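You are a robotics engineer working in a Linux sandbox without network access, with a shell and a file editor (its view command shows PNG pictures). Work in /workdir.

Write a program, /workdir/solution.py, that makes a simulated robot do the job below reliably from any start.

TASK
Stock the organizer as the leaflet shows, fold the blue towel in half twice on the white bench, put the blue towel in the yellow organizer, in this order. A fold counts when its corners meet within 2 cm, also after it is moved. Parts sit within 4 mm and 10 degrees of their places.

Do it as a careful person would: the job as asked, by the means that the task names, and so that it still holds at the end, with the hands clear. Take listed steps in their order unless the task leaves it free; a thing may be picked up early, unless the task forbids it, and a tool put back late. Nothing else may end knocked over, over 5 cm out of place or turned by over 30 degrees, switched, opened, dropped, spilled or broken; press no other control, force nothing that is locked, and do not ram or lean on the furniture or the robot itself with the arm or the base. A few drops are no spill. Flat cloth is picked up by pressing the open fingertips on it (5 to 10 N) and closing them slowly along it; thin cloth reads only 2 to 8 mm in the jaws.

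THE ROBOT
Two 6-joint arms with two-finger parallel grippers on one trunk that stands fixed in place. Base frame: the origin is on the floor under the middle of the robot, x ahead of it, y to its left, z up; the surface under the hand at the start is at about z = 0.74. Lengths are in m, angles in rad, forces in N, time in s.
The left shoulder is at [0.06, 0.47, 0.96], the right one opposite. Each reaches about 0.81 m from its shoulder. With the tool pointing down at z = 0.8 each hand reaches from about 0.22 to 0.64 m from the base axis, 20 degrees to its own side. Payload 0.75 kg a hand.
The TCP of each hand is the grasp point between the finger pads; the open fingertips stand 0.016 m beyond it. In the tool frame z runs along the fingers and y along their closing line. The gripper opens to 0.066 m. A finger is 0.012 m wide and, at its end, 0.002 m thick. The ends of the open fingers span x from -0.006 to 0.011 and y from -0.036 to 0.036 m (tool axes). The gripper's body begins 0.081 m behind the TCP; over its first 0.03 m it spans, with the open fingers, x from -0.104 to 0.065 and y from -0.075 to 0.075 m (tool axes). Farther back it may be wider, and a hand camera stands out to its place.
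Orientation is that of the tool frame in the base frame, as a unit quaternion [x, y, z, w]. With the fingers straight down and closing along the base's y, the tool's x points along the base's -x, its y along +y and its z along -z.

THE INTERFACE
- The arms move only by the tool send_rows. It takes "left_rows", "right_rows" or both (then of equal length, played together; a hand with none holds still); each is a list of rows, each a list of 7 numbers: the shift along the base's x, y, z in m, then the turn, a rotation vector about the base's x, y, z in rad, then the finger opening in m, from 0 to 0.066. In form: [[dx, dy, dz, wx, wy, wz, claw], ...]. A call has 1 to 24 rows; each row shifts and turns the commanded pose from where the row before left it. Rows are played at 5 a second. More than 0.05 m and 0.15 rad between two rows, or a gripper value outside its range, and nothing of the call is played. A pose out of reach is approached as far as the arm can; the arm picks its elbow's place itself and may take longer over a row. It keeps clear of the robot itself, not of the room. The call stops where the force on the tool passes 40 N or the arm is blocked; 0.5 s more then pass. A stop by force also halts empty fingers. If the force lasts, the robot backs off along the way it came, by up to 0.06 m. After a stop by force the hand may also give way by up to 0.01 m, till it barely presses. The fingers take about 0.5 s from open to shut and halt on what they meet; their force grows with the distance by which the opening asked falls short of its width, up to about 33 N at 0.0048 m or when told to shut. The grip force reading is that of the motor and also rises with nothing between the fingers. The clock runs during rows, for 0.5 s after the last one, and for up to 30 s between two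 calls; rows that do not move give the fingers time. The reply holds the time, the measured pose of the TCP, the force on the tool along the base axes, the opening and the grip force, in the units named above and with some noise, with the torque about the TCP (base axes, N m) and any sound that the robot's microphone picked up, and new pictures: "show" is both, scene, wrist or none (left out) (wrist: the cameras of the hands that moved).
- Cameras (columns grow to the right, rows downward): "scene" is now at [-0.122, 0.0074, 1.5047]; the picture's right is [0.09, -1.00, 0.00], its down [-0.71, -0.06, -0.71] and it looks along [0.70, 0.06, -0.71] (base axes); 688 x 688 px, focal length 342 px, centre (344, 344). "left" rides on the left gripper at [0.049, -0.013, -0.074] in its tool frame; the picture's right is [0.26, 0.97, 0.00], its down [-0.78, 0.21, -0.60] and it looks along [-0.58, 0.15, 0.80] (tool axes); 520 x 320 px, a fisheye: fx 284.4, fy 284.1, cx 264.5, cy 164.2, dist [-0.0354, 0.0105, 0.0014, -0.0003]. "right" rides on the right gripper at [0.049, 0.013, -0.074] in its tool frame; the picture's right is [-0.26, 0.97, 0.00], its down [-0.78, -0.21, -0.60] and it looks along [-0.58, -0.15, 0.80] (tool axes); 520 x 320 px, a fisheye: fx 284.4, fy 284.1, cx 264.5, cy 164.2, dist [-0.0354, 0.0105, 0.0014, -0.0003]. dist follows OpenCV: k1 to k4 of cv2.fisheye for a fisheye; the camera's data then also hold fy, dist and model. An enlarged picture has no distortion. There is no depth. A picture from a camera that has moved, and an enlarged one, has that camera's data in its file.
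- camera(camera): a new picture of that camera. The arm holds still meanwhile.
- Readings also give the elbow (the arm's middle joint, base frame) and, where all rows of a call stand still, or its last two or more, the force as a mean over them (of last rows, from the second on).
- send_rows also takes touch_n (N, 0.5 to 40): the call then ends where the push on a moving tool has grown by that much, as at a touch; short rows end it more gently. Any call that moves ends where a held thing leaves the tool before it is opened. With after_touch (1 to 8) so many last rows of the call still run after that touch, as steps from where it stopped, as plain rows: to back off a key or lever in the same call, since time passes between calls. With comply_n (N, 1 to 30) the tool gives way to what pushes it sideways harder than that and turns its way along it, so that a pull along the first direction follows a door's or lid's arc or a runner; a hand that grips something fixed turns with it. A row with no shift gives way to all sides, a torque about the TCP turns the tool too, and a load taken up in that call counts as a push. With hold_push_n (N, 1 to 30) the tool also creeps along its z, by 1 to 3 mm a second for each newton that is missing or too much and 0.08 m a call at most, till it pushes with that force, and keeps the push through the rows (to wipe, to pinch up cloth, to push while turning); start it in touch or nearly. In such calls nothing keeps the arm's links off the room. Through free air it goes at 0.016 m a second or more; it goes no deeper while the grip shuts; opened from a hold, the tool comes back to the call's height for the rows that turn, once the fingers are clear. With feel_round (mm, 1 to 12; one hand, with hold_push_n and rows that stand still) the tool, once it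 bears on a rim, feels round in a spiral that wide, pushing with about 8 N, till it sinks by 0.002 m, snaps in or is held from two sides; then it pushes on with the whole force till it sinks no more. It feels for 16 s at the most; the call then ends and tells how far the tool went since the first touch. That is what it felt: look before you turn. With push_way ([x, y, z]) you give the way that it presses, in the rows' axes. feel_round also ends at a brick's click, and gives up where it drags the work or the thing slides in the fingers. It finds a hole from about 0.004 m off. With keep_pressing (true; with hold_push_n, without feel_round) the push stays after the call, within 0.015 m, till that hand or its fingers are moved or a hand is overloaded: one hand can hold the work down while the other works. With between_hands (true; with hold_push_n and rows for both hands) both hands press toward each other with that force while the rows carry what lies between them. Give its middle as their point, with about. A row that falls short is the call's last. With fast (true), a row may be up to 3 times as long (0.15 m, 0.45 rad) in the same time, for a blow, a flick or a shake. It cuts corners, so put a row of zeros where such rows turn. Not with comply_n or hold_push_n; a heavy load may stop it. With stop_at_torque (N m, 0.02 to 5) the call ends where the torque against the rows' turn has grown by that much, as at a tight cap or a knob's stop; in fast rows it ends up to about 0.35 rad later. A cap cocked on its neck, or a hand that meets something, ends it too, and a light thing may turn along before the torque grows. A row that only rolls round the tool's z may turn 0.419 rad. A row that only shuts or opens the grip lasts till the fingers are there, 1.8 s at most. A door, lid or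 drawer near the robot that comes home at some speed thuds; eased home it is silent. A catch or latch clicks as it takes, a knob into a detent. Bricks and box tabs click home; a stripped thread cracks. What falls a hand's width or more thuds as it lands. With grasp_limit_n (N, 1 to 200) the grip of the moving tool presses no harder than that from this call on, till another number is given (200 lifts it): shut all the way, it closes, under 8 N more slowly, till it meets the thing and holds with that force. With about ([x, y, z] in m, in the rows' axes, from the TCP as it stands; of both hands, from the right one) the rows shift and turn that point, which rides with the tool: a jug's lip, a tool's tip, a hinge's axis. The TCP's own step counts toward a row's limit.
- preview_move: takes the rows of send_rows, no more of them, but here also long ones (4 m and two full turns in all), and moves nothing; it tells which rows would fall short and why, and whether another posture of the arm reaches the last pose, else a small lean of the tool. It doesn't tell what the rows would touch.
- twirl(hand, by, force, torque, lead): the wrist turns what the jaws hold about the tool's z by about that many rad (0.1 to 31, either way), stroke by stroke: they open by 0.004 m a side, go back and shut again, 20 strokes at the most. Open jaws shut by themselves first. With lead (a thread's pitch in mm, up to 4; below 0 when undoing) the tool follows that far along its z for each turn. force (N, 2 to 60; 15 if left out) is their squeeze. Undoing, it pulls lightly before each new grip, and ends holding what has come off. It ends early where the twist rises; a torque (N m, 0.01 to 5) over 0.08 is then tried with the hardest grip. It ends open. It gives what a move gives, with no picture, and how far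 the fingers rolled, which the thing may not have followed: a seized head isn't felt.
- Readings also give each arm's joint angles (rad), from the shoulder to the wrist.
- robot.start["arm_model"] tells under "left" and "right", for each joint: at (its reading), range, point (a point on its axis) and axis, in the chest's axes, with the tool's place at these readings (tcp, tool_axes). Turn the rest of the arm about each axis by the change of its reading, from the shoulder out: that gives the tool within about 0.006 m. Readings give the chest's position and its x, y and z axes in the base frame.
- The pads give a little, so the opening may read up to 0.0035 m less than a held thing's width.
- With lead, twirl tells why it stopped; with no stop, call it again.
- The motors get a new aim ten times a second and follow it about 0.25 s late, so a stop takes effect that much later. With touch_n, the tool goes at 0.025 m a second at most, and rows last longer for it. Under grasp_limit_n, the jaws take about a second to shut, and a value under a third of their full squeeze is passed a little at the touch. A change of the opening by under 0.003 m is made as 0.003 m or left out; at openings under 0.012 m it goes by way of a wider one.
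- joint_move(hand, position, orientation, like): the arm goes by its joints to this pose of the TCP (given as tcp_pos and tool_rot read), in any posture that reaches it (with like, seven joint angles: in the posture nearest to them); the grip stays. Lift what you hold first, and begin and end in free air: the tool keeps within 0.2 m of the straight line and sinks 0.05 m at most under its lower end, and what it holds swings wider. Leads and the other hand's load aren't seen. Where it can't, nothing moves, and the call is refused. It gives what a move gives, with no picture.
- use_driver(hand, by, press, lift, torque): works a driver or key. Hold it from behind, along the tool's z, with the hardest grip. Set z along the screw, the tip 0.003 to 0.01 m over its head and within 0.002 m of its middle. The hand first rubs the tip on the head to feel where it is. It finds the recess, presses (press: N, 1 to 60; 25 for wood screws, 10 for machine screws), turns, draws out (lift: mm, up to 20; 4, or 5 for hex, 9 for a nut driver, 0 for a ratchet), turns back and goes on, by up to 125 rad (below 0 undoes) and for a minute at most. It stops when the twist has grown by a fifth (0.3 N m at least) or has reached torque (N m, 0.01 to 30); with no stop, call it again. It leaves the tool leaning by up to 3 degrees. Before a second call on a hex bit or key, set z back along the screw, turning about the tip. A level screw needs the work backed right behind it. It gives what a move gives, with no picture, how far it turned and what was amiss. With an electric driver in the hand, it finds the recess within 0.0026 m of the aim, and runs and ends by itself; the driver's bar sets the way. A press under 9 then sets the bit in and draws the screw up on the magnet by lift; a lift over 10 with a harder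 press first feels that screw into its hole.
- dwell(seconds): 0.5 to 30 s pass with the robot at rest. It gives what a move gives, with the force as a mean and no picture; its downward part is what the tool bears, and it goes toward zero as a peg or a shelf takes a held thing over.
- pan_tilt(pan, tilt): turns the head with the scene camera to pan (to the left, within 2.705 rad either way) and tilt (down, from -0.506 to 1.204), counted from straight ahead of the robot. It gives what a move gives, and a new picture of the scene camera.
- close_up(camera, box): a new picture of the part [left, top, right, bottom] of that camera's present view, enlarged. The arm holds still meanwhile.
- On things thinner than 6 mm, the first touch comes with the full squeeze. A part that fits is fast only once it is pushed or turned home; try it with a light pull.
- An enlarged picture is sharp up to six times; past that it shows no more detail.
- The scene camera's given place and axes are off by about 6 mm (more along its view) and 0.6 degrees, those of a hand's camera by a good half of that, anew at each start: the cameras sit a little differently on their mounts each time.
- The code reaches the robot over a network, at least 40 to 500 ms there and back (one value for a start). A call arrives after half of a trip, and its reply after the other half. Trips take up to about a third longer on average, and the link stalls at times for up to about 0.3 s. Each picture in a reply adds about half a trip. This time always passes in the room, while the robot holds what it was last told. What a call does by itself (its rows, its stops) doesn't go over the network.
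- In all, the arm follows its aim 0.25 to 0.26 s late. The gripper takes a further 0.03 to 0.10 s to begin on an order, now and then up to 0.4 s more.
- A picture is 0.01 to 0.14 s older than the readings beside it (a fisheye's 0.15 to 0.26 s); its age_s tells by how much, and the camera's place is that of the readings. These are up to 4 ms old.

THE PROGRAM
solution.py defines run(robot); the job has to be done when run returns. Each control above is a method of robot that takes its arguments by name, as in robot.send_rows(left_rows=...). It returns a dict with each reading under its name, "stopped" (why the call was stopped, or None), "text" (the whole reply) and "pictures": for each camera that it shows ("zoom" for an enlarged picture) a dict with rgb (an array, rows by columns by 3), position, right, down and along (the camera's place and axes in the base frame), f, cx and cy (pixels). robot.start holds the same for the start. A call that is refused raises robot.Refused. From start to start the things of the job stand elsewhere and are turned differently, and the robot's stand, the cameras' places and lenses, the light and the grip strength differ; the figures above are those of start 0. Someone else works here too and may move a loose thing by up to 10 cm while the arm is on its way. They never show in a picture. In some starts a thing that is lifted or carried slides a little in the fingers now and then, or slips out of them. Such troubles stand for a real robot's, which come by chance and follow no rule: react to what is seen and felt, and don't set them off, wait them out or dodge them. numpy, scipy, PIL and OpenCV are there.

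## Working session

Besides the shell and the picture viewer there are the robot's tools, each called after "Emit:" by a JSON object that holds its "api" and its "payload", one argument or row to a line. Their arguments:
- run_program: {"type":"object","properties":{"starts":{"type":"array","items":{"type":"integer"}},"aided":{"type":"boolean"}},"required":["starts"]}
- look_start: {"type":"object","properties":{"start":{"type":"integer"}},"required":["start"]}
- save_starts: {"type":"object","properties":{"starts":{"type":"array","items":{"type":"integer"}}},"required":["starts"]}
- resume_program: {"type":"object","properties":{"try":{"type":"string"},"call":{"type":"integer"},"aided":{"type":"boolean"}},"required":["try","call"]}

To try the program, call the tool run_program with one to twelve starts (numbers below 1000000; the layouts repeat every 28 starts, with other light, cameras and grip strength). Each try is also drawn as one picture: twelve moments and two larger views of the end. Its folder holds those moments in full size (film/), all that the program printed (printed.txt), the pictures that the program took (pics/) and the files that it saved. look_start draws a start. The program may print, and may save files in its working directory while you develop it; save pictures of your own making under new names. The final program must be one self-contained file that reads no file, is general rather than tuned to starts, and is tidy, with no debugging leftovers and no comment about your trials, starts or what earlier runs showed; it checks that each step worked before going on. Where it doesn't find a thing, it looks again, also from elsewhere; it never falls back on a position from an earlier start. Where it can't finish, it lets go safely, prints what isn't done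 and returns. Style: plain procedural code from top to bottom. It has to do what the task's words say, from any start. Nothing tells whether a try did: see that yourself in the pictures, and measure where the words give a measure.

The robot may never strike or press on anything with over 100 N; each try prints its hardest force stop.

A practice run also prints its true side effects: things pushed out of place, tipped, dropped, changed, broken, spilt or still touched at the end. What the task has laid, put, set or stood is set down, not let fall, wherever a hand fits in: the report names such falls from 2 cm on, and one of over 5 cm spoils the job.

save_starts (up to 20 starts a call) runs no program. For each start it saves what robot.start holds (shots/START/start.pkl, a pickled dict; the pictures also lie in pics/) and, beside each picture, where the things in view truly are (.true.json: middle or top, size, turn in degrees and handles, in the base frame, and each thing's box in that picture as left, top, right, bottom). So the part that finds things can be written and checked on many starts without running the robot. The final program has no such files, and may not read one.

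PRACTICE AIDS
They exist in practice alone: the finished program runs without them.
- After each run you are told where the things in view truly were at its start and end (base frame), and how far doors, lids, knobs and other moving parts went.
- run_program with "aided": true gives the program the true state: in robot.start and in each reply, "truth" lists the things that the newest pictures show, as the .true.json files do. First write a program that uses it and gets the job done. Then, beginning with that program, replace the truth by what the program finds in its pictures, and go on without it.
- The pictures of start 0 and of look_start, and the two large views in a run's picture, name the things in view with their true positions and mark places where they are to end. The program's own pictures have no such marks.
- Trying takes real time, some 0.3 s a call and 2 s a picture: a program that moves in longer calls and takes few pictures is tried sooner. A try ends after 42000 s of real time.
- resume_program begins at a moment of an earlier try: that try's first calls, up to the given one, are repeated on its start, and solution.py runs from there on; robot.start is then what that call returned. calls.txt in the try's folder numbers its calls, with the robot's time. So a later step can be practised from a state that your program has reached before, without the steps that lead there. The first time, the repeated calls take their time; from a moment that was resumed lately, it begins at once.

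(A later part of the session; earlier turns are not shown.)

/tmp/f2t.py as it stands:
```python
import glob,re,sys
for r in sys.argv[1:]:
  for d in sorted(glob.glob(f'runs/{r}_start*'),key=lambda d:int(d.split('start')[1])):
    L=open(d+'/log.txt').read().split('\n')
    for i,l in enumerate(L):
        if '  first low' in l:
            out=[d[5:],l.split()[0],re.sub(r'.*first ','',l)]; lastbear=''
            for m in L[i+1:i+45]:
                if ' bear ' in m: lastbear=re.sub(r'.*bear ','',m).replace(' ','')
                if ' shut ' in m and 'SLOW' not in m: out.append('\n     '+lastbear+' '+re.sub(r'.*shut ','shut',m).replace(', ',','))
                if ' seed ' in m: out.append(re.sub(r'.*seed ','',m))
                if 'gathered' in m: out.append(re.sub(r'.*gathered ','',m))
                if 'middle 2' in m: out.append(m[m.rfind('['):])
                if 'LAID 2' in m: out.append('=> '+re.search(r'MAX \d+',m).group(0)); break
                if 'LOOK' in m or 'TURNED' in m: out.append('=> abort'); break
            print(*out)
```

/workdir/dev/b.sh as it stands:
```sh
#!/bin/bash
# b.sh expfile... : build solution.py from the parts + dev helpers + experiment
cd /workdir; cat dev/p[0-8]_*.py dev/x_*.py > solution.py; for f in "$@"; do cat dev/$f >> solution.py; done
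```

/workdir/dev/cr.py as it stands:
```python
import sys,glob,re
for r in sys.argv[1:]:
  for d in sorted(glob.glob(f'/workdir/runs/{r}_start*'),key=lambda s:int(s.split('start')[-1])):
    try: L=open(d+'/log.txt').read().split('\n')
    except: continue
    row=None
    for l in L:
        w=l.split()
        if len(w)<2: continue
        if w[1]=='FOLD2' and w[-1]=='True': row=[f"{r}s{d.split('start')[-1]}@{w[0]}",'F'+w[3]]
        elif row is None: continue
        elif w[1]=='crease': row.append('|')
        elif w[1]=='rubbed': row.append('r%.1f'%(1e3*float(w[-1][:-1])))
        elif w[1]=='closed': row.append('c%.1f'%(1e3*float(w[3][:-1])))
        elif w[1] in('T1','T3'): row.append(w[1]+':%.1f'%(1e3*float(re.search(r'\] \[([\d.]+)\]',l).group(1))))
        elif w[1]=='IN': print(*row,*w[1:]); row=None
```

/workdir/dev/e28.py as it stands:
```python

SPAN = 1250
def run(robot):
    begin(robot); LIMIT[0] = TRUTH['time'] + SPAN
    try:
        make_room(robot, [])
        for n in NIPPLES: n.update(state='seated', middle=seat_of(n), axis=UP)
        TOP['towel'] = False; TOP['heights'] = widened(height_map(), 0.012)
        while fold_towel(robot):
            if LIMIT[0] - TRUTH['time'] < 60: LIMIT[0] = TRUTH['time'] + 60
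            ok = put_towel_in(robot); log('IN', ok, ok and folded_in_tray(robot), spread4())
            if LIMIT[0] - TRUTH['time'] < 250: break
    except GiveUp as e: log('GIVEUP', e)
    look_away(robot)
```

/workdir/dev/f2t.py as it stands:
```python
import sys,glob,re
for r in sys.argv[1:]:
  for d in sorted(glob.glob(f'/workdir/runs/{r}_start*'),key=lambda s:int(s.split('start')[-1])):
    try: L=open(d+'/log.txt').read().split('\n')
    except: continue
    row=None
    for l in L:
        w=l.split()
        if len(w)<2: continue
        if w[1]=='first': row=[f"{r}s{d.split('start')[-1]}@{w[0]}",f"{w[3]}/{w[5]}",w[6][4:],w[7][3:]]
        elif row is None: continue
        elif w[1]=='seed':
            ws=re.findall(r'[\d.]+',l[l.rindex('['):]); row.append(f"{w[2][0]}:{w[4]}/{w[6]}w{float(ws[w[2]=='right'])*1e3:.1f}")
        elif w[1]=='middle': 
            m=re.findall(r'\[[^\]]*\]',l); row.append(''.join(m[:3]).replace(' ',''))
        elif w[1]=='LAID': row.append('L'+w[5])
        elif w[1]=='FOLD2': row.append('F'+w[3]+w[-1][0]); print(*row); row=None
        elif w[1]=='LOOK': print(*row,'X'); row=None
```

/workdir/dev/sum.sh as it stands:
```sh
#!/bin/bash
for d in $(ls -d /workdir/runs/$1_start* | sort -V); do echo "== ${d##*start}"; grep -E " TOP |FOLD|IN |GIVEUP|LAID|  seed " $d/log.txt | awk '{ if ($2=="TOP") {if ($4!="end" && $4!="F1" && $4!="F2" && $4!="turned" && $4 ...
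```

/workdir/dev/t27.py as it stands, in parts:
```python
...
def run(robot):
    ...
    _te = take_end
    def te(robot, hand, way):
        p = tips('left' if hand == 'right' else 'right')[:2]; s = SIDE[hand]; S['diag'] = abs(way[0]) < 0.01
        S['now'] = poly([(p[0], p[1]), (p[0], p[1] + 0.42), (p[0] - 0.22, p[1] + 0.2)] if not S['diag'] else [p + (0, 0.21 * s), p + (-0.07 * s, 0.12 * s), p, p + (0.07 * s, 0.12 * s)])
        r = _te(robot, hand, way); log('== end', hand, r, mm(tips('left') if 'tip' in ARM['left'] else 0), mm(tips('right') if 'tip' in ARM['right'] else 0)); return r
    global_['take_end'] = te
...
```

```bash
cd /workdir; sed -i 's/def te(robot, hand, way):/def te(robot, hand, way, *a):/; s/_te(robot, hand, way)/_te(robot, hand, way, *a)/' dev/t27.py; dev/b.sh t27.py; E=0.245 S=0 W=0.004 timeout 170 python3 dev/mock.py 0 2>&1 | tail -3; grep -E "OUT OF|PATHGAP|BLOCKED|FOLDED|PUT|STILL|WHEEL" /tmp/mock/999_start0/log.txt | cut -c1-150; dev/b.sh e28.py; sed -i 's/^SPAN = 1250/SPAN = 1100/' solution.py
```

```text
mock ok: calls 267 sim s 461 pics 37
264 WHEEL True
318 FOLDED True
362 PUT  (array([ 0.565, -0.235]), 0.16999998688697815, 0.15000000596046448, np.float64(3.141592653589793)) [-9]
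362 PUT True
362 STILL True
```

Emit:
{"api": "run_program", "payload": {
  "starts": [0,2,3,4,6,7,12,15,20,24,25,26],
  "aided": true
}}

```text
start 0: the program ran to its end; ended at 1115 s after 588 calls; force stops 5, the hardest at 43 N; side effects: none; picture: runs/124_start0/film.png
truly, at the start (base frame, m): yellow organizer middle [0.462, 0.026, 0.755], turned -81.0 degrees; brass pipe nipple middle [0.318, -0.196, 0.759], turned -177.0 degrees; brass pipe nipple middle [0.632, -0.241, 0.765], turned 127.0 degrees; brass pipe nipple middle [0.553, -0.187, 0.772], turned 106.0 degrees; brass pipe nipple middle [0.576, -0.286, 0.778], turned -31.0 degrees; brass pipe nipple middle [0.661, -0.173, 0.784], turned -54.0 degrees; brass pipe nipple middle [0.438, -0.279, 0.791], turned -87.0 degrees; black pipe nipple middle [0.552, -0.35, 0.759], turned -84.0 degrees; black pipe nipple middle [0.343, -0.355, 0.765], turned -179.0 degrees; black pipe nipple middle [0.451, -0.177, 0.772], turned -65.0 degrees; black pipe nipple middle [0.296, -0.277, 0.778], turned 66.0 degrees; black pipe nipple middle [0.35, -0.257, 0.784], turned 119.0 degrees; black pipe nipple middle [0.504, -0.215, 0.791], turned 176.0 degrees; blue towel middle [0.475, 0.37, 0.755], its own corners [[0.439, 0.372, 0.741], [0.402, 0.289, 0.764], [0.508, 0.244, 0.741], [0.585, 0.468, 0.741]], 36% lying open; white bench top [0.595, 0.215, 0.74], turned -90.0 degrees; yellow organizer top [0.516, 0.034, 0.744], turned -81.0 degrees
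truly, at the end (base frame, m): yellow organizer middle [0.5, -0.237, 0.755], turned -83.0 degrees; brass pipe nipple middle [0.318, -0.199, 0.759], turned 173.0 degrees; brass pipe nipple middle [0.648, -0.358, 0.765], turned 122.0 degrees; brass pipe nipple middle [0.595, -0.364, 0.778], turned -20.0 degrees; brass pipe nipple middle [0.674, -0.202, 0.784], turned -24.0 degrees; brass pipe nipple middle [0.449, -0.382, 0.791], turned -94.0 degrees; black pipe nipple middle [0.552, -0.372, 0.759], turned -90.0 degrees; black pipe nipple middle [0.337, -0.371, 0.765], turned 153.0 degrees; black pipe nipple middle [0.477, -0.382, 0.772], turned -71.0 degrees; black pipe nipple middle [0.296, -0.277, 0.778], turned 66.0 degrees; black pipe nipple middle [0.37, -0.395, 0.784], turned 129.0 degrees; black pipe nipple middle [0.526, -0.375, 0.791], turned 173.0 degrees; blue towel middle [0.342, 0.138, 0.757], its own corners [[0.262, 0.208, 0.741], [0.282, 0.136, 0.744], [0.31, 0.227, 0.741], [0.293, 0.189, 0.741]], 21% lying open; white bench top [0.595, 0.215, 0.74], turned -90.0 degrees; hose cap middle [0.31, -0.68, 0.748], turned -90.0 degrees; hose cap middle [0.4, -0.675, 0.748], turned -90.0 degrees

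start 2: the program ran to its end; ended at 1110 s after 582 calls; force stops 2, the hardest at 40 N; side effects: shop towel is still touched; picture: runs/124_start2/film.png
truly, at the start (base frame, m): yellow organizer middle [0.496, -0.048, 0.755], turned -92.0 degrees; brass pipe nipple middle [0.428, -0.571, 0.759], turned -101.0 degrees; brass pipe nipple middle [0.574, -0.489, 0.765], turned -70.0 degrees; brass pipe nipple middle [0.501, -0.33, 0.772], turned 42.0 degrees; brass pipe nipple middle [0.412, -0.303, 0.778], turned -93.0 degrees; brass pipe nipple middle [0.498, -0.497, 0.784], turned -75.0 degrees; brass pipe nipple middle [0.469, -0.414, 0.791], turned -71.0 degrees; black pipe nipple middle [0.575, -0.31, 0.759], turned -9.0 degrees; black pipe nipple middle [0.295, -0.163, 0.765], turned -162.0 degrees; black pipe nipple middle [0.402, -0.382, 0.772], turned 151.0 degrees; black pipe nipple middle [0.494, -0.55, 0.778], turned 115.0 degrees; black pipe nipple middle [0.408, -0.444, 0.784], turned 148.0 degrees; black pipe nipple middle [0.682, -0.489, 0.791], turned -122.0 degrees; blue towel middle [0.528, 0.185, 0.757], its own corners [[0.49, 0.174, 0.741], [0.49, 0.097, 0.776], [0.531, 0.08, 0.779], [0.66, 0.287, 0.741]], 37% lying open; white bench top [0.595, 0.015, 0.74], turned -90.0 degrees; yellow organizer top [0.551, -0.05, 0.744], turned -92.0 degrees
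truly, at the end (base frame, m): yellow organizer middle [0.504, -0.238, 0.755], turned -84.0 degrees; brass pipe nipple middle [0.428, -0.571, 0.759], turned -101.0 degrees; brass pipe nipple middle [0.574, -0.489, 0.765], turned -70.0 degrees; brass pipe nipple middle [0.506, -0.377, 0.772], turned 32.0 degrees; brass pipe nipple middle [0.424, -0.386, 0.778], turned -92.0 degrees; brass pipe nipple middle [0.498, -0.497, 0.784], turned -75.0 degrees; brass pipe nipple middle [0.469, -0.414, 0.791], turned -71.0 degrees; black pipe nipple middle [0.584, -0.371, 0.759], turned -19.0 degrees; black pipe nipple middle [0.295, -0.163, 0.765], turned -162.0 degrees; black pipe nipple middle [0.401, -0.391, 0.772], turned 150.0 degrees; black pipe nipple middle [0.494, -0.55, 0.778], turned 115.0 degrees; black pipe nipple middle [0.408, -0.444, 0.784], turned 148.0 degrees; black pipe nipple middle [0.682, -0.489, 0.791], turned -122.0 degrees; blue towel middle [0.244, 0.118, 0.95], its own corners [[0.246, 0.221, 0.758], [0.244, -0.038, 0.848], [0.241, 0.018, 1.093], [0.218, 0.287, 1.084]], 14% lying open

start 3: the program ran to its end; ended at 1113 s after 632 calls; force stops 2, the hardest at 40 N; side effects: shop towel is still touched; picture: runs/124_start3/film.png
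truly, at the start (base frame, m): yellow organizer middle [0.454, 0.026, 0.755], turned -97.0 degrees; brass pipe nipple middle [0.612, -0.342, 0.759], turned -51.0 degrees; brass pipe nipple middle [0.526, -0.206, 0.765], turned -89.0 degrees; brass pipe nipple middle [0.437, -0.463, 0.772], turned 41.0 degrees; brass pipe nipple middle [0.469, -0.266, 0.778], turned -14.0 degrees; brass pipe nipple middle [0.562, -0.349, 0.784], turned -77.0 degrees; brass pipe nipple middle [0.322, -0.283, 0.791], turned -83.0 degrees; black pipe nipple middle [0.282, -0.424, 0.759], turned -104.0 degrees; black pipe nipple middle [0.622, -0.466, 0.765], turned -30.0 degrees; black pipe nipple middle [0.497, -0.489, 0.772], turned 43.0 degrees; black pipe nipple middle [0.578, -0.289, 0.778], turned 92.0 degrees; black pipe nipple middle [0.479, -0.374, 0.784], turned -3.0 degrees; black pipe nipple middle [0.708, -0.415, 0.791], turned 74.0 degrees; blue towel middle [0.442, 0.368, 0.759], its own corners [[0.412, 0.346, 0.741], [0.407, 0.279, 0.771], [0.415, 0.29, 0.766], [0.477, 0.482, 0.741]], 27% lying open; white bench top [0.595, 0.115, 0.74], turned -90.0 degrees; yellow organizer top [0.508, 0.019, 0.744], turned -97.0 degrees
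truly, at the end (base frame, m): yellow organizer middle [0.44, -0.235, 0.755], turned -92.0 degrees; brass pipe nipple middle [0.614, -0.348, 0.759], turned -38.0 degrees; brass pipe nipple middle [0.522, -0.376, 0.765], turned -88.0 degrees; brass pipe nipple middle [0.437, -0.463, 0.772], turned 41.0 degrees; brass pipe nipple middle [0.462, -0.374, 0.778], turned -20.0 degrees; brass pipe nipple middle [0.558, -0.378, 0.784], turned -88.0 degrees; brass pipe nipple middle [0.318, -0.369, 0.791], turned -84.0 degrees; black pipe nipple middle [0.282, -0.424, 0.759], turned -104.0 degrees; black pipe nipple middle [0.622, -0.466, 0.765], turned -30.0 degrees; black pipe nipple middle [0.497, -0.489, 0.772], turned 43.0 degrees; black pipe nipple middle [0.581, -0.381, 0.778], turned 94.0 degrees; black pipe nipple middle [0.483, -0.385, 0.784], turned 7.0 degrees; black pipe nipple middle [0.708, -0.415, 0.791], turned 74.0 degrees; blue towel middle [0.378, 0.209, 0.75], its own corners [[0.46, 0.091, 0.744], [0.321, 0.177, 0.741], [0.392, 0.418, 0.758], [0.372, 0.234, 0.741]], 39% lying open; white bench top [0.595, 0.115, 0.74], turned -90.0 degrees; yellow organizer top [0.495, -0.237, 0.744], turned -92.0 degrees

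start 4: the program ran to its end; ended at 979 s after 507 calls; force stops 1, the hardest at 41 N; side effects: none; picture: runs/124_start4/film.png
truly, at the start (base frame, m): yellow organizer middle [0.461, -0.116, 0.755], turned -77.0 degrees; brass pipe nipple middle [0.355, -0.426, 0.759], turned -150.0 degrees; brass pipe nipple middle [0.473, -0.485, 0.765], turned -69.0 degrees; brass pipe nipple middle [0.483, -0.543, 0.772], turned 27.0 degrees; brass pipe nipple middle [0.467, -0.326, 0.778], turned -135.0 degrees; brass pipe nipple middle [0.417, -0.4, 0.784], turned -84.0 degrees; brass pipe nipple middle [0.46, -0.404, 0.791], turned -114.0 degrees; black pipe nipple middle [0.606, -0.369, 0.759], turned -52.0 degrees; black pipe nipple middle [0.307, -0.377, 0.765], turned 61.0 degrees; black pipe nipple middle [0.297, -0.431, 0.772], turned -125.0 degrees; black pipe nipple middle [0.533, -0.572, 0.778], turned -158.0 degrees; black pipe nipple middle [0.301, -0.547, 0.784], turned -127.0 degrees; black pipe nipple middle [0.285, -0.485, 0.791], turned -60.0 degrees; blue towel middle [0.546, 0.248, 0.757], its own corners [[0.511, 0.255, 0.741], [0.455, 0.204, 0.759], [0.48, 0.204, 0.758], [0.665, 0.303, 0.741]], 30% lying open; white bench top [0.595, 0.015, 0.74], turned -90.0 degrees; yellow organizer top [0.515, -0.103, 0.744], turned -77.0 degrees
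truly, at the end (base frame, m): yellow organizer middle [0.475, -0.207, 0.755], turned -88.0 degrees; brass pipe nipple middle [0.355, -0.426, 0.759], turned -150.0 degrees; brass pipe nipple middle [0.473, -0.485, 0.765], turned -69.0 degrees; brass pipe nipple middle [0.483, -0.543, 0.772], turned 27.0 degrees; brass pipe nipple middle [0.467, -0.345, 0.778], turned -132.0 degrees; brass pipe nipple middle [0.417, -0.4, 0.784], turned -84.0 degrees; brass pipe nipple middle [0.46, -0.404, 0.791], turned -114.0 degrees; black pipe nipple middle [0.606, -0.369, 0.759], turned -52.0 degrees; black pipe nipple middle [0.307, -0.377, 0.765], turned 61.0 degrees; black pipe nipple middle [0.297, -0.431, 0.772], turned -125.0 degrees; black pipe nipple middle [0.533, -0.572, 0.778], turned -158.0 degrees; black pipe nipple middle [0.301, -0.547, 0.784], turned -127.0 degrees; black pipe nipple middle [0.285, -0.485, 0.791], turned -60.0 degrees; blue towel middle [0.53, -0.205, 0.749], its own corners [[0.598, -0.134, 0.746], [0.605, -0.13, 0.745], [0.604, -0.13, 0.764], [0.601, -0.135, 0.745]], 26% lying open; yellow organizer top [0.53, -0.204, 0.744], turned -88.0 degrees; aerator middle [0.405, 0.885, 0.749], turned -90.0 degrees

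start 6: the program ran to its end; ended at 1112 s after 538 calls; force stops 4, the hardest at 40 N; side effects: shop towel is still touched; picture: runs/124_start6/film.png
truly, at the start (base frame, m): yellow organizer middle [0.545, 0.011, 0.755], turned 4.0 degrees; brass pipe nipple middle [0.48, -0.306, 0.759], turned -107.0 degrees; brass pipe nipple middle [0.571, -0.476, 0.765], turned 33.0 degrees; brass pipe nipple middle [0.42, -0.244, 0.772], turned 158.0 degrees; brass pipe nipple middle [0.664, -0.391, 0.778], turned -115.0 degrees; brass pipe nipple middle [0.544, -0.302, 0.784], turned -59.0 degrees; brass pipe nipple middle [0.573, -0.247, 0.791], turned -77.0 degrees; black pipe nipple middle [0.694, -0.209, 0.759], turned 169.0 degrees; black pipe nipple middle [0.39, -0.454, 0.765], turned 31.0 degrees; black pipe nipple middle [0.612, -0.393, 0.772], turned -93.0 degrees; black pipe nipple middle [0.657, -0.459, 0.778], turned -100.0 degrees; black pipe nipple middle [0.497, -0.37, 0.784], turned 50.0 degrees; black pipe nipple middle [0.487, -0.462, 0.791], turned -159.0 degrees; blue towel middle [0.6, 0.361, 0.758], its own corners [[0.577, 0.347, 0.741], [0.552, 0.28, 0.76], [0.653, 0.236, 0.741], [0.686, 0.464, 0.741]], 31% lying open; white bench top [0.695, 0.115, 0.74], turned -90.0 degrees; yellow organizer top [0.541, 0.066, 0.744], turned 4.0 degrees
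truly, at the end (base frame, m): yellow organizer middle [0.567, -0.212, 0.755], turned 12.0 degrees; brass pipe nipple middle [0.485, -0.408, 0.759], turned -113.0 degrees; brass pipe nipple middle [0.571, -0.476, 0.765], turned 33.0 degrees; brass pipe nipple middle [0.42, -0.244, 0.772], turned 158.0 degrees; brass pipe nipple middle [0.664, -0.391, 0.778], turned -115.0 degrees; brass pipe nipple middle [0.56, -0.392, 0.784], turned -67.0 degrees; brass pipe nipple middle [0.599, -0.384, 0.791], turned -79.0 degrees; black pipe nipple middle [0.39, -0.454, 0.765], turned 31.0 degrees; black pipe nipple middle [0.615, -0.401, 0.772], turned -87.0 degrees; black pipe nipple middle [0.657, -0.459, 0.778], turned -100.0 degrees; black pipe nipple middle [0.508, -0.406, 0.784], turned 68.0 degrees; black pipe nipple middle [0.487, -0.462, 0.791], turned -159.0 degrees; blue towel middle [0.512, 0.216, 0.745], its own corners [[0.348, 0.195, 0.747], [0.554, 0.016, 0.767], [0.405, 0.251, 0.741], [0.578, 0.428, 0.741]], 58% lying open; white bench top [0.695, 0.115, 0.74], turned -90.0 degrees; leaflet middle [0.871, -0.233, 0.873], turned -104.0 degrees

start 7: the program ran to its end; ended at 1111 s after 633 calls; force stops 3, the hardest at 56 N; side effects: none; picture: runs/124_start7/film.png
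truly, at the start (base frame, m): yellow organizer middle [0.514, 0.013, 0.755], turned -59.0 degrees; brass pipe nipple middle [0.39, -0.431, 0.759], turned -79.0 degrees; brass pipe nipple middle [0.627, -0.418, 0.765], turned -92.0 degrees; brass pipe nipple middle [0.658, -0.353, 0.772], turned 11.0 degrees; brass pipe nipple middle [0.317, -0.402, 0.778], turned -113.0 degrees; brass pipe nipple middle [0.546, -0.348, 0.784], turned -71.0 degrees; brass pipe nipple middle [0.603, -0.295, 0.791], turned -93.0 degrees; black pipe nipple middle [0.33, -0.281, 0.759], turned -46.0 degrees; black pipe nipple middle [0.455, -0.307, 0.765], turned 80.0 degrees; black pipe nipple middle [0.506, -0.253, 0.772], turned -53.0 degrees; black pipe nipple middle [0.413, -0.247, 0.778], turned 46.0 degrees; black pipe nipple middle [0.685, -0.255, 0.784], turned 71.0 degrees; black pipe nipple middle [0.376, -0.366, 0.791], turned -1.0 degrees; blue towel middle [0.542, 0.415, 0.759], its own corners [[0.508, 0.411, 0.741], [0.472, 0.345, 0.779], [0.486, 0.354, 0.769], [0.66, 0.499, 0.741]], 28% lying open; white bench top [0.645, 0.165, 0.74], turned -90.0 degrees; yellow organizer top [0.561, 0.041, 0.744], turned -59.0 degrees
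truly, at the end (base frame, m): yellow organizer middle [0.575, -0.187, 0.755], turned -81.0 degrees; brass pipe nipple middle [0.627, -0.418, 0.765], turned -92.0 degrees; brass pipe nipple middle [0.658, -0.353, 0.772], turned 11.0 degrees; brass pipe nipple middle [0.317, -0.402, 0.778], turned -113.0 degrees; brass pipe nipple middle [0.607, -0.322, 0.791], turned -93.0 degrees; black pipe nipple middle [0.33, -0.281, 0.759], turned -46.0 degrees; black pipe nipple middle [0.462, -0.347, 0.765], turned 83.0 degrees; black pipe nipple middle [0.519, -0.339, 0.772], turned -49.0 degrees; black pipe nipple middle [0.404, -0.255, 0.778], turned 38.0 degrees; black pipe nipple middle [0.694, -0.312, 0.784], turned 64.0 degrees; black pipe nipple middle [0.376, -0.366, 0.791], turned -1.0 degrees; blue towel middle [0.45, 0.152, 0.742], its own corners [[0.606, 0.001, 0.743], [0.605, 0.263, 0.741], [0.287, 0.305, 0.743], [0.292, 0.011, 0.74]], 93% lying open; white bench top [0.645, 0.165, 0.74], turned -90.0 degrees; yellow organizer top [0.629, -0.179, 0.744], turned -81.0 degrees; leaflet middle [0.853, -0.128, 0.873], turned -89.0 degrees

start 12: the program ran to its end; ended at 1115 s after 640 calls; force stops 2, the hardest at 40 N; side effects: shop towel is still touched; picture: runs/124_start12/film.png
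truly, at the start (base frame, m): yellow organizer middle [0.459, -0.084, 0.755], turned -95.0 degrees; brass pipe nipple middle [0.671, -0.399, 0.759], turned 128.0 degrees; brass pipe nipple middle [0.304, -0.294, 0.765], turned -163.0 degrees; brass pipe nipple middle [0.319, -0.397, 0.772], turned 149.0 degrees; brass pipe nipple middle [0.302, -0.356, 0.778], turned 168.0 degrees; brass pipe nipple middle [0.416, -0.379, 0.784], turned -76.0 degrees; brass pipe nipple middle [0.492, -0.333, 0.791], turned -111.0 degrees; black pipe nipple middle [0.582, -0.305, 0.759], turned 69.0 degrees; black pipe nipple middle [0.573, -0.368, 0.765], turned 86.0 degrees; black pipe nipple middle [0.511, -0.403, 0.772], turned -117.0 degrees; black pipe nipple middle [0.356, -0.338, 0.778], turned 159.0 degrees; black pipe nipple middle [0.365, -0.274, 0.784], turned -2.0 degrees; black pipe nipple middle [0.657, -0.3, 0.791], turned 154.0 degrees; blue towel middle [0.5, 0.29, 0.758], its own corners [[0.466, 0.292, 0.741], [0.405, 0.236, 0.757], [0.446, 0.253, 0.756], [0.604, 0.379, 0.741]], 27% lying open; white bench top [0.595, 0.115, 0.74], turned -90.0 degrees; yellow organizer top [0.514, -0.09, 0.744], turned -95.0 degrees
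truly, at the end (base frame, m): yellow organizer middle [0.452, -0.216, 0.755], turned -92.0 degrees; brass pipe nipple middle [0.303, -0.35, 0.765], turned -170.0 degrees; brass pipe nipple middle [0.319, -0.397, 0.772], turned 149.0 degrees; brass pipe nipple middle [0.302, -0.37, 0.778], turned 167.0 degrees; brass pipe nipple middle [0.416, -0.379, 0.784], turned -76.0 degrees; black pipe nipple middle [0.582, -0.361, 0.759], turned 58.0 degrees; black pipe nipple middle [0.57, -0.383, 0.765], turned 81.0 degrees; black pipe nipple middle [0.511, -0.403, 0.772], turned -117.0 degrees; black pipe nipple middle [0.348, -0.368, 0.778], turned 130.0 degrees; black pipe nipple middle [0.37, -0.355, 0.784], turned 6.0 degrees; blue towel middle [0.396, 0.088, 0.743], its own corners [[0.263, 0.174, 0.741], [0.538, 0.153, 0.752], [0.52, 0.176, 0.742], [0.283, 0.178, 0.741]], 49% lying open; white bench top [0.595, 0.115, 0.74], turned -90.0 degrees; yellow organizer top [0.507, -0.217, 0.744], turned -92.0 degrees; leaflet middle [0.803, -0.075, 0.873], turned -94.0 degrees

start 15: the program ran to its end; ended at 1110 s after 595 calls; force stops 1, the hardest at 40 N; side effects: shop towel is still touched; picture: runs/124_start15/film.png
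truly, at the start (base frame, m): yellow organizer middle [0.47, -0.014, 0.755], turned -75.0 degrees; brass pipe nipple middle [0.551, -0.303, 0.759], turned 6.0 degrees; brass pipe nipple middle [0.296, -0.345, 0.765], turned -129.0 degrees; brass pipe nipple middle [0.457, -0.378, 0.772], turned 15.0 degrees; brass pipe nipple middle [0.376, -0.32, 0.778], turned -40.0 degrees; brass pipe nipple middle [0.66, -0.29, 0.784], turned -51.0 degrees; brass pipe nipple middle [0.487, -0.333, 0.791], turned -114.0 degrees; black pipe nipple middle [0.443, -0.446, 0.759], turned 166.0 degrees; black pipe nipple middle [0.578, -0.24, 0.765], turned -18.0 degrees; black pipe nipple middle [0.651, -0.384, 0.772], turned -66.0 degrees; black pipe nipple middle [0.5, -0.488, 0.778], turned 127.0 degrees; black pipe nipple middle [0.388, -0.419, 0.784], turned -115.0 degrees; black pipe nipple middle [0.446, -0.235, 0.791], turned -35.0 degrees; blue towel middle [0.494, 0.263, 0.758], its own corners [[0.47, 0.256, 0.741], [0.446, 0.191, 0.76], [0.535, 0.14, 0.741], [0.565, 0.403, 0.741]], 34% lying open; white bench top [0.595, 0.115, 0.74], turned -90.0 degrees; yellow organizer top [0.523, 0.0, 0.744], turned -75.0 degrees
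truly, at the end (base frame, m): yellow organizer middle [0.507, -0.236, 0.755], turned -82.0 degrees; brass pipe nipple middle [0.56, -0.368, 0.759], turned 1.0 degrees; brass pipe nipple middle [0.296, -0.345, 0.765], turned -129.0 degrees; brass pipe nipple middle [0.456, -0.404, 0.772], turned 0.0 degrees; brass pipe nipple middle [0.386, -0.392, 0.778], turned -51.0 degrees; brass pipe nipple middle [0.671, -0.353, 0.784], turned -59.0 degrees; brass pipe nipple middle [0.494, -0.377, 0.791], turned -117.0 degrees; black pipe nipple middle [0.443, -0.446, 0.759], turned 166.0 degrees; black pipe nipple middle [0.595, -0.366, 0.765], turned -16.0 degrees; black pipe nipple middle [0.651, -0.384, 0.772], turned -66.0 degrees; black pipe nipple middle [0.5, -0.488, 0.778], turned 127.0 degrees; black pipe nipple middle [0.388, -0.419, 0.784], turned -115.0 degrees; black pipe nipple middle [0.468, -0.384, 0.791], turned -29.0 degrees; blue towel middle [0.421, 0.012, 0.752], its own corners [[0.358, -0.042, 0.741], [0.464, 0.092, 0.761], [0.422, -0.016, 0.77], [0.325, 0.022, 0.754]], 26% lying open; white bench top [0.595, 0.115, 0.74], turned -90.0 degrees; yellow organizer top [0.562, -0.228, 0.744], turned -82.0 degrees

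start 20: the program ran to its end; ended at 1113 s after 623 calls; force stops 1, the hardest at 40 N; side effects: shop towel is still touched; picture: runs/124_start20/film.png
truly, at the start (base frame, m): yellow organizer middle [0.528, -0.062, 0.755], turned -108.0 degrees; brass pipe nipple middle [0.7, -0.284, 0.759], turned -23.0 degrees; brass pipe nipple middle [0.623, -0.521, 0.765], turned -169.0 degrees; brass pipe nipple middle [0.366, -0.451, 0.772], turned -152.0 degrees; brass pipe nipple middle [0.64, -0.463, 0.778], turned -77.0 degrees; brass pipe nipple middle [0.44, -0.47, 0.784], turned -124.0 degrees; brass pipe nipple middle [0.4, -0.306, 0.791], turned -71.0 degrees; black pipe nipple middle [0.578, -0.41, 0.759], turned -61.0 degrees; black pipe nipple middle [0.617, -0.296, 0.765], turned 142.0 degrees; black pipe nipple middle [0.423, -0.402, 0.772], turned 28.0 degrees; black pipe nipple middle [0.478, -0.412, 0.778], turned 140.0 degrees; black pipe nipple middle [0.705, -0.344, 0.784], turned -27.0 degrees; black pipe nipple middle [0.474, -0.338, 0.791], turned -88.0 degrees; blue towel middle [0.533, 0.317, 0.758], its own corners [[0.507, 0.297, 0.741], [0.494, 0.219, 0.761], [0.514, 0.234, 0.759], [0.599, 0.449, 0.741]], 29% lying open; white bench top [0.645, 0.065, 0.74], turned -90.0 degrees; yellow organizer top [0.58, -0.079, 0.744], turned -108.0 degrees
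truly, at the end (base frame, m): yellow organizer middle [0.494, -0.233, 0.755], turned -97.0 degrees; brass pipe nipple middle [0.7, -0.284, 0.759], turned -23.0 degrees; brass pipe nipple middle [0.623, -0.521, 0.765], turned -169.0 degrees; brass pipe nipple middle [0.64, -0.463, 0.778], turned -77.0 degrees; brass pipe nipple middle [0.44, -0.47, 0.784], turned -124.0 degrees; black pipe nipple middle [0.578, -0.41, 0.759], turned -61.0 degrees; black pipe nipple middle [0.606, -0.389, 0.765], turned 128.0 degrees; black pipe nipple middle [0.423, -0.402, 0.772], turned 28.0 degrees; black pipe nipple middle [0.471, -0.372, 0.791], turned -87.0 degrees; blue towel middle [0.557, 0.145, 0.749], its own corners [[0.525, 0.107, 0.749], [0.615, 0.327, 0.741], [0.421, 0.134, 0.741], [0.58, -0.004, 0.741]], 40% lying open; yellow organizer top [0.549, -0.24, 0.744], turned -97.0 degrees; leaflet middle [0.867, -0.168, 0.873], turned -87.0 degrees

start 24: the program ran to its end; ended at 1112 s after 592 calls; force stops 0; side effects: shop towel is still touched; picture: runs/124_start24/film.png
truly, at the start (base frame, m): yellow organizer middle [0.429, -0.008, 0.755], turned -86.0 degrees; brass pipe nipple middle [0.32, -0.368, 0.759], turned -78.0 degrees; brass pipe nipple middle [0.329, -0.413, 0.765], turned 70.0 degrees; brass pipe nipple middle [0.268, -0.325, 0.772], turned -122.0 degrees; brass pipe nipple middle [0.41, -0.272, 0.778], turned -138.0 degrees; brass pipe nipple middle [0.51, -0.363, 0.784], turned -56.0 degrees; brass pipe nipple middle [0.334, -0.273, 0.791], turned -104.0 degrees; black pipe nipple middle [0.356, -0.465, 0.759], turned -126.0 degrees; black pipe nipple middle [0.385, -0.405, 0.765], turned 13.0 degrees; black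 pipe nipple middle [0.411, -0.21, 0.772], turned 101.0 degrees; black pipe nipple middle [0.572, -0.377, 0.778], turned -107.0 degrees; black pipe nipple middle [0.294, -0.224, 0.784], turned -126.0 degrees; black pipe nipple middle [0.586, -0.214, 0.791], turned -108.0 degrees; blue towel middle [0.409, 0.237, 0.755], its own corners [[0.368, 0.234, 0.741], [0.315, 0.178, 0.764], [0.418, 0.12, 0.742], [0.54, 0.298, 0.741]], 35% lying open; white bench top [0.545, 0.065, 0.74], turned -90.0 degrees; yellow organizer top [0.484, -0.004, 0.744], turned -86.0 degrees
truly, at the end (base frame, m): yellow organizer middle [0.44, -0.235, 0.755], turned -92.0 degrees; brass pipe nipple middle [0.314, -0.377, 0.759], turned -88.0 degrees; brass pipe nipple middle [0.396, -0.372, 0.778], turned -167.0 degrees; brass pipe nipple middle [0.509, -0.376, 0.784], turned -57.0 degrees; brass pipe nipple middle [0.334, -0.37, 0.791], turned -103.0 degrees; black pipe nipple middle [0.385, -0.405, 0.765], turned 13.0 degrees; black pipe nipple middle [0.42, -0.376, 0.772], turned 103.0 degrees; black pipe nipple middle [0.567, -0.386, 0.778], turned -116.0 degrees; black pipe nipple middle [0.593, -0.382, 0.791], turned -108.0 degrees; blue towel middle [0.348, 0.02, 0.841], its own corners [[0.334, -0.061, 0.748], [0.357, -0.088, 0.958], [0.278, 0.058, 0.813], [0.331, 0.13, 0.843]], 25% lying open; white bench top [0.545, 0.065, 0.74], turned -90.0 degrees; yellow organizer top [0.495, -0.237, 0.744], turned -92.0 degrees; leaflet middle [0.756, -0.209, 0.873], turned -93.0 degrees

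start 25: the program ran to its end; ended at 1113 s after 567 calls; force stops 1, the hardest at 44 N; side effects: organizer is still touched; shop towel is still touched; picture: runs/124_start25/film.png
truly, at the start (base frame, m): yellow organizer middle [0.53, -0.144, 0.755], turned -101.0 degrees; brass pipe nipple middle [0.334, -0.524, 0.759], turned -93.0 degrees; brass pipe nipple middle [0.743, -0.369, 0.765], turned -29.0 degrees; brass pipe nipple middle [0.417, -0.329, 0.772], turned -162.0 degrees; brass pipe nipple middle [0.426, -0.448, 0.778], turned -57.0 degrees; brass pipe nipple middle [0.587, -0.437, 0.784], turned -84.0 degrees; brass pipe nipple middle [0.547, -0.381, 0.791], turned -74.0 degrees; black pipe nipple middle [0.42, -0.533, 0.759], turned 27.0 degrees; black pipe nipple middle [0.7, -0.538, 0.765], turned 62.0 degrees; black pipe nipple middle [0.483, -0.501, 0.772], turned 161.0 degrees; black pipe nipple middle [0.363, -0.339, 0.778], turned 164.0 degrees; black pipe nipple middle [0.623, -0.494, 0.784], turned 89.0 degrees; black pipe nipple middle [0.651, -0.337, 0.791], turned 3.0 degrees; blue towel middle [0.576, 0.317, 0.756], its own corners [[0.542, 0.279, 0.741], [0.531, 0.22, 0.763], [0.619, 0.203, 0.741], [0.641, 0.454, 0.741]], 34% lying open; white bench top [0.645, 0.065, 0.74], turned -90.0 degrees; yellow organizer top [0.584, -0.154, 0.744], turned -101.0 degrees
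truly, at the end (base frame, m): yellow organizer middle [0.525, -0.231, 0.755], turned -88.0 degrees; brass pipe nipple middle [0.743, -0.369, 0.765], turned -29.0 degrees; brass pipe nipple middle [0.587, -0.437, 0.784], turned -84.0 degrees; brass pipe nipple middle [0.547, -0.381, 0.791], turned -74.0 degrees; black pipe nipple middle [0.7, -0.538, 0.765], turned 62.0 degrees; black pipe nipple middle [0.623, -0.494, 0.784], turned 89.0 degrees; black pipe nipple middle [0.655, -0.368, 0.791], turned -8.0 degrees; blue towel middle [0.478, 0.169, 0.742], its own corners [[0.342, 0.024, 0.747], [0.595, 0.003, 0.755], [0.63, 0.322, 0.746], [0.338, 0.341, 0.741]], 95% lying open; white bench top [0.645, 0.065, 0.74], turned -90.0 degrees; yellow organizer top [0.58, -0.229, 0.744], turned -88.0 degrees; leaflet middle [0.854, -0.108, 0.873], turned -94.0 degrees

start 26: the program ran to its end; ended at 1111 s after 596 calls; force stops 0; side effects: shop towel is still touched; picture: runs/124_start26/film.png
truly, at the start (base frame, m): yellow organizer middle [0.471, -0.039, 0.755], turned -73.0 degrees; brass pipe nipple middle [0.607, -0.417, 0.759], turned 53.0 degrees; brass pipe nipple middle [0.547, -0.349, 0.765], turned 119.0 degrees; brass pipe nipple middle [0.544, -0.27, 0.772], turned 22.0 degrees; brass pipe nipple middle [0.391, -0.406, 0.778], turned -158.0 degrees; brass pipe nipple middle [0.553, -0.421, 0.784], turned -71.0 degrees; brass pipe nipple middle [0.501, -0.288, 0.791], turned -102.0 degrees; black pipe nipple middle [0.361, -0.276, 0.759], turned 28.0 degrees; black pipe nipple middle [0.312, -0.326, 0.765], turned 8.0 degrees; black pipe nipple middle [0.38, -0.465, 0.772], turned -180.0 degrees; black pipe nipple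 middle [0.467, -0.408, 0.778], turned 52.0 degrees; black pipe nipple middle [0.368, -0.345, 0.784], turned -178.0 degrees; black pipe nipple middle [0.634, -0.367, 0.791], turned 70.0 degrees; blue towel middle [0.507, 0.278, 0.757], its own corners [[0.472, 0.277, 0.741], [0.467, 0.192, 0.77], [0.558, 0.194, 0.741], [0.605, 0.395, 0.741]], 32% lying open; white bench top [0.595, 0.115, 0.74], turned -90.0 degrees; yellow organizer top [0.523, -0.022, 0.744], turned -73.0 degrees
truly, at the end (base frame, m): yellow organizer middle [0.496, -0.244, 0.755], turned -84.0 degrees; brass pipe nipple middle [0.396, -0.413, 0.778], turned -152.0 degrees; black pipe nipple middle [0.369, -0.401, 0.759], turned 6.0 degrees; black pipe nipple middle [0.312, -0.326, 0.765], turned 8.0 degrees; blue towel middle [0.308, 0.15, 0.995], its own corners [[0.302, 0.3, 1.08], [0.225, 0.145, 0.865], [0.284, 0.027, 1.07], [0.254, 0.209, 0.957]], 27% lying open; white bench top [0.595, 0.115, 0.74], turned -90.0 degrees; yellow organizer top [0.551, -0.238, 0.744], turned -84.0 degrees
```

```bash
cd /workdir; bash dev/sum.sh 124 | sed 's/ [0-9]*:\(laid\|pull[0-9.]*\|drag[0-9.]*\)@[0-9]*/ \1/g; s/ seed[0-9.]*\]//g' | cut -c1-520; python3 dev/f2t.py 124 | cut -c1-220; python3 dev/cr.py 124; grep -c BLOCKED runs/124_start*/log.txt | tr '\n' ' '
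```

```text
== 0
0:drag0.00@27 1:pair0.43@63 laid laid 9:hang0.22@368 laid 13:fold@490 L1-/[15] [F1 True] L2-/17 [F2 18 False] 17:hang0.00@616 laid laid 27:fold@956 L1-/[8] [F1 True] L2-/91 [F2 95 False] 31:hang0.00@1107 [GIVEUP time limit ] 
== 2
0:drag0.14@39 1:pair0.38@70 laid 3:fold@135 L1-/[24] [F1 False] 5:pair0.55@176 laid 7:fold@232 L1-/[14] [F1 True] L2-/24 [F2 24 False] 11:hang0.00@347 laid 15:fold@457 L1-/[22] [F1 True] 18:hang0.00@516 laid 29:hang0.15@819 laid [GIVEUP time limit ] 
== 3
0:drag0.00@38 drag0.14 drag0.00 3:pair0.67@135 laid 5:fold@192 L1-/[8] [F1 True] L2-/12 [F2 11 True] 9:staged@321 [IN True True 9] 11:hang0.00@348 laid laid 17:fold@502 L1-/[15] [F1 False] 19:pair0.68@540 laid 21:fold@591 L1-/[12] [F1 False] 23:pair0.76@628 laid 25:fold@673 L1-/[9] [F1 True] L2-/39 [F2 37 False] 29:hang0.00@794 laid 39:hang0.10@1097 [GIVEUP time limit ] 
== 4
0:drag0.00@25 drag0.12 drag0.00 3:pair0.40@131 laid 5:pair0.23@203 laid laid 9:fold@324 L1-/[11] [F1 True] L2-/43 [F2 44 False] 13:hang0.00@465 laid laid 21:pair0.74@734 laid 23:fold@802 L1-/[16] [F1 True] L2-/21 [F2 22 True] 27:staged@944 [IN True True 19] 
== 6
0:drag0.00@54 1:pair0.32@90 laid pull0.00 4:fold@177 L1-/[5] [F1 True] 7:hang0.00@293 12:hang0.04@418 laid 22:hang0.14@759 laid 27:hang0.00@900 [GIVEUP time limit ] 
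== 7
0:drag0.00@48 1:pair0.28@76 laid laid laid 12:pair0.73@416 laid laid laid 21:pair0.92@763 laid 23:fold@816 L1-/[24] [F1 True] 26:hang0.00@929 laid laid 32:fold@1103 [GIVEUP time limit ] 
== 12
0:drag0.00@35 1:pair0.42@66 laid laid 7:fold@246 L1-/[9] [F1 True] 10:hang0.00@341 laid laid 21:hang0.02@604 27:hang0.05@814 laid laid 33:pair0.32@968 laid 35:fold@1021 L1-/[8] [F1 True] [GIVEUP time limit ] 
== 15
0:drag0.00@37 1:pair0.44@73 laid laid 5:fold@171 L1-/[12] [F1 False] 7:pair0.79@214 laid 9:fold@289 L1-/[6] [F1 True] L2-/9 [F2 10 True] 13:staged@414 [IN True True 7] 15:hang0.00@442 17:hang0.00@484 20:hang0.11@555 24:hang0.04@669 32:hang0.09@932 laid 38:hang0.16@1094 [GIVEUP time limit ] 
== 20
0:drag0.00@25 1:pair0.22@57 laid laid laid laid 10:hang0.10@303 17:hang0.09@569 laid laid laid 30:hang0.08@962 laid [GIVEUP time limit ] 
== 24
0:pull0.17@41 pull0.16 2:pair0.57@63 laid 4:fold@131 L1-/[18] [F1 False] 6:pair0.60@173 9:hang0.09@279 19:hang0.00@606 laid 28:hang0.05@948 31:hang0.03@1020 [GIVEUP time limit ] 
== 25
0:drag0.00@26 1:pair0.32@60 laid 3:fold@141 L1-/[8] [F1 True] L2-/8 [F2 9 True] 7:staged@285 [IN True True 7] 9:hang0.00@315 11:hang0.00@354 laid 15:fold@470 L1-/[11] [F1 True] 18:hang0.00@592 laid 31:hang0.12@976 laid [GIVEUP time limit ] 
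== 26
0:drag0.00@38 1:pair0.28@68 laid laid 5:fold@177 L1-/[5] [F1 True] L2-/23 [F2 23 False] 9:hang0.00@287 laid laid laid 20:fold@620 L1-/[13] [F1 True] L2-/19 [F2 19 False] 24:hang0.00@730 laid 28:fold@852 L1-/[18] [F1 False] 30:pair0.45@888 laid 32:fold@943 L1-/[10] [F1 True] 35:pair0.44@1045 [GIVEUP time limit ] 
124s0@563 292/282 [2,-3,10] [-8,-7,12] l:241/232w3.7 r:251/239w4.3 [-6,-19,2][8,20,3][0.26,0.6] L17 F18F
124s0@1027 293/292 [-5,9,10] [-6,3,2] l:255/231w2.7 l:239/210w3.2 r:239/211w2.0 r:239/210w3.2 [-9,-13,1][6,15,1][0.26,0.6] L91 F95F
124s2@301 294/295 [1,12,0] [2,4,2] l:247/245w3.9 r:252/253w2.9 [-4,-19,2][3,23,4][0.26,0.6] L24 F24F
124s3@254 291/289 [4,-2,0] [2,-5,-2] l:239/241w3.8 r:248/249w6.8 [-3,-16,4][4,17,3][0.26,0.6] L12 F11T
124s3@736 295/294 [-5,-5,2] [-6,6,-4] l:230/244w3.6 r:238/251w2.3 r:238/251w3.2 [-1,-18,4][-1,12,3][0.26,0.6] L39 F37F
124s4@398 292/291 [-8,4,6] [-9,1,2] l:273/242w2.1 l:255/219w10.3 r:247/220w3.5 [-9,-14,4][-3,19,2][0.26,0.6] L43 F44F
124s4@874 291/286 [2,-2,18] [-3,3,4] l:242/236w3.8 r:249/243w3.2 [-4,-19,4][2,23,3][0.26,0.6] L21 F22T
124s6@248 294/292 [3,5,5] [1,0,2] l:275/244w2.7 l:283/241w2.7 X
124s7@886 294/277 [-1,1,6] [-18,-11,12] l:252/213w2.4 l:248/206w3.1 r:249/208w2.6 r:249/209w1.1 X
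124s12@309 293/292 [7,4,0] [6,1,2] l:275/243w2.7 l:282/246w2.7 X
124s15@352 294/290 [2,0,2] [-2,4,1] l:243/239w3.7 r:252/247w5.8 [-3,-20,2][2,18,2][0.26,0.6] L9 F10T
124s25@214 289/290 [4,7,9] [5,1,1] l:248/239w4.0 r:252/247w4.6 [-3,-18,4][2,18,3][0.26,0.6] L8 F9T
124s25@544 286/294 [-8,5,3] [0,4,2] l:228/224w4.8 r:227/225w2.1 r:225/221w1.3 X
124s26@247 294/291 [2,1,5] [-1,2,1] l:244/242w4.7 r:253/251w12.4 [-6,-18,0][3,21,3][0.26,0.6] L23 F23F
124s26@686 292/288 [3,-3,2] [-1,-2,12] l:242/231w4.0 r:249/237w4.7 [-3,-16,0][3,19,3][0.26,0.6] L19 F19F
124s26@1010 293/296 [-6,-4,6] [-3,7,3] l:279/247w2.5 l:279/249w2.8 X
124s3@304 F11 | r7.2 c6.4 T1:6.4 T3:4.5 IN True True MAX 9
124s4@925 F22 | r6.2 c4.4 T1:4.4 T3:4.2 IN True True MAX 19
124s15@397 F10 | r4.8 c4.8 T1:4.8 T3:4.4 IN True True MAX 7
124s25@265 F9 | r7.0 c6.7 T1:6.5 T3:4.6 IN True True MAX 7
runs/124_start0/log.txt:0 runs/124_start12/log.txt:2 runs/124_start15/log.txt:0 runs/124_start2/log.txt:0 runs/124_start20/log.txt:2 runs/124_start24/log.txt:0 runs/124_start25/log.txt:0 runs/124_start26/log.txt:0 runs/124_start3/log.txt:0 runs/124_start4/log.txt:9 runs/124_start6/log.txt:0 runs/124_start7/log.txt:1 
```

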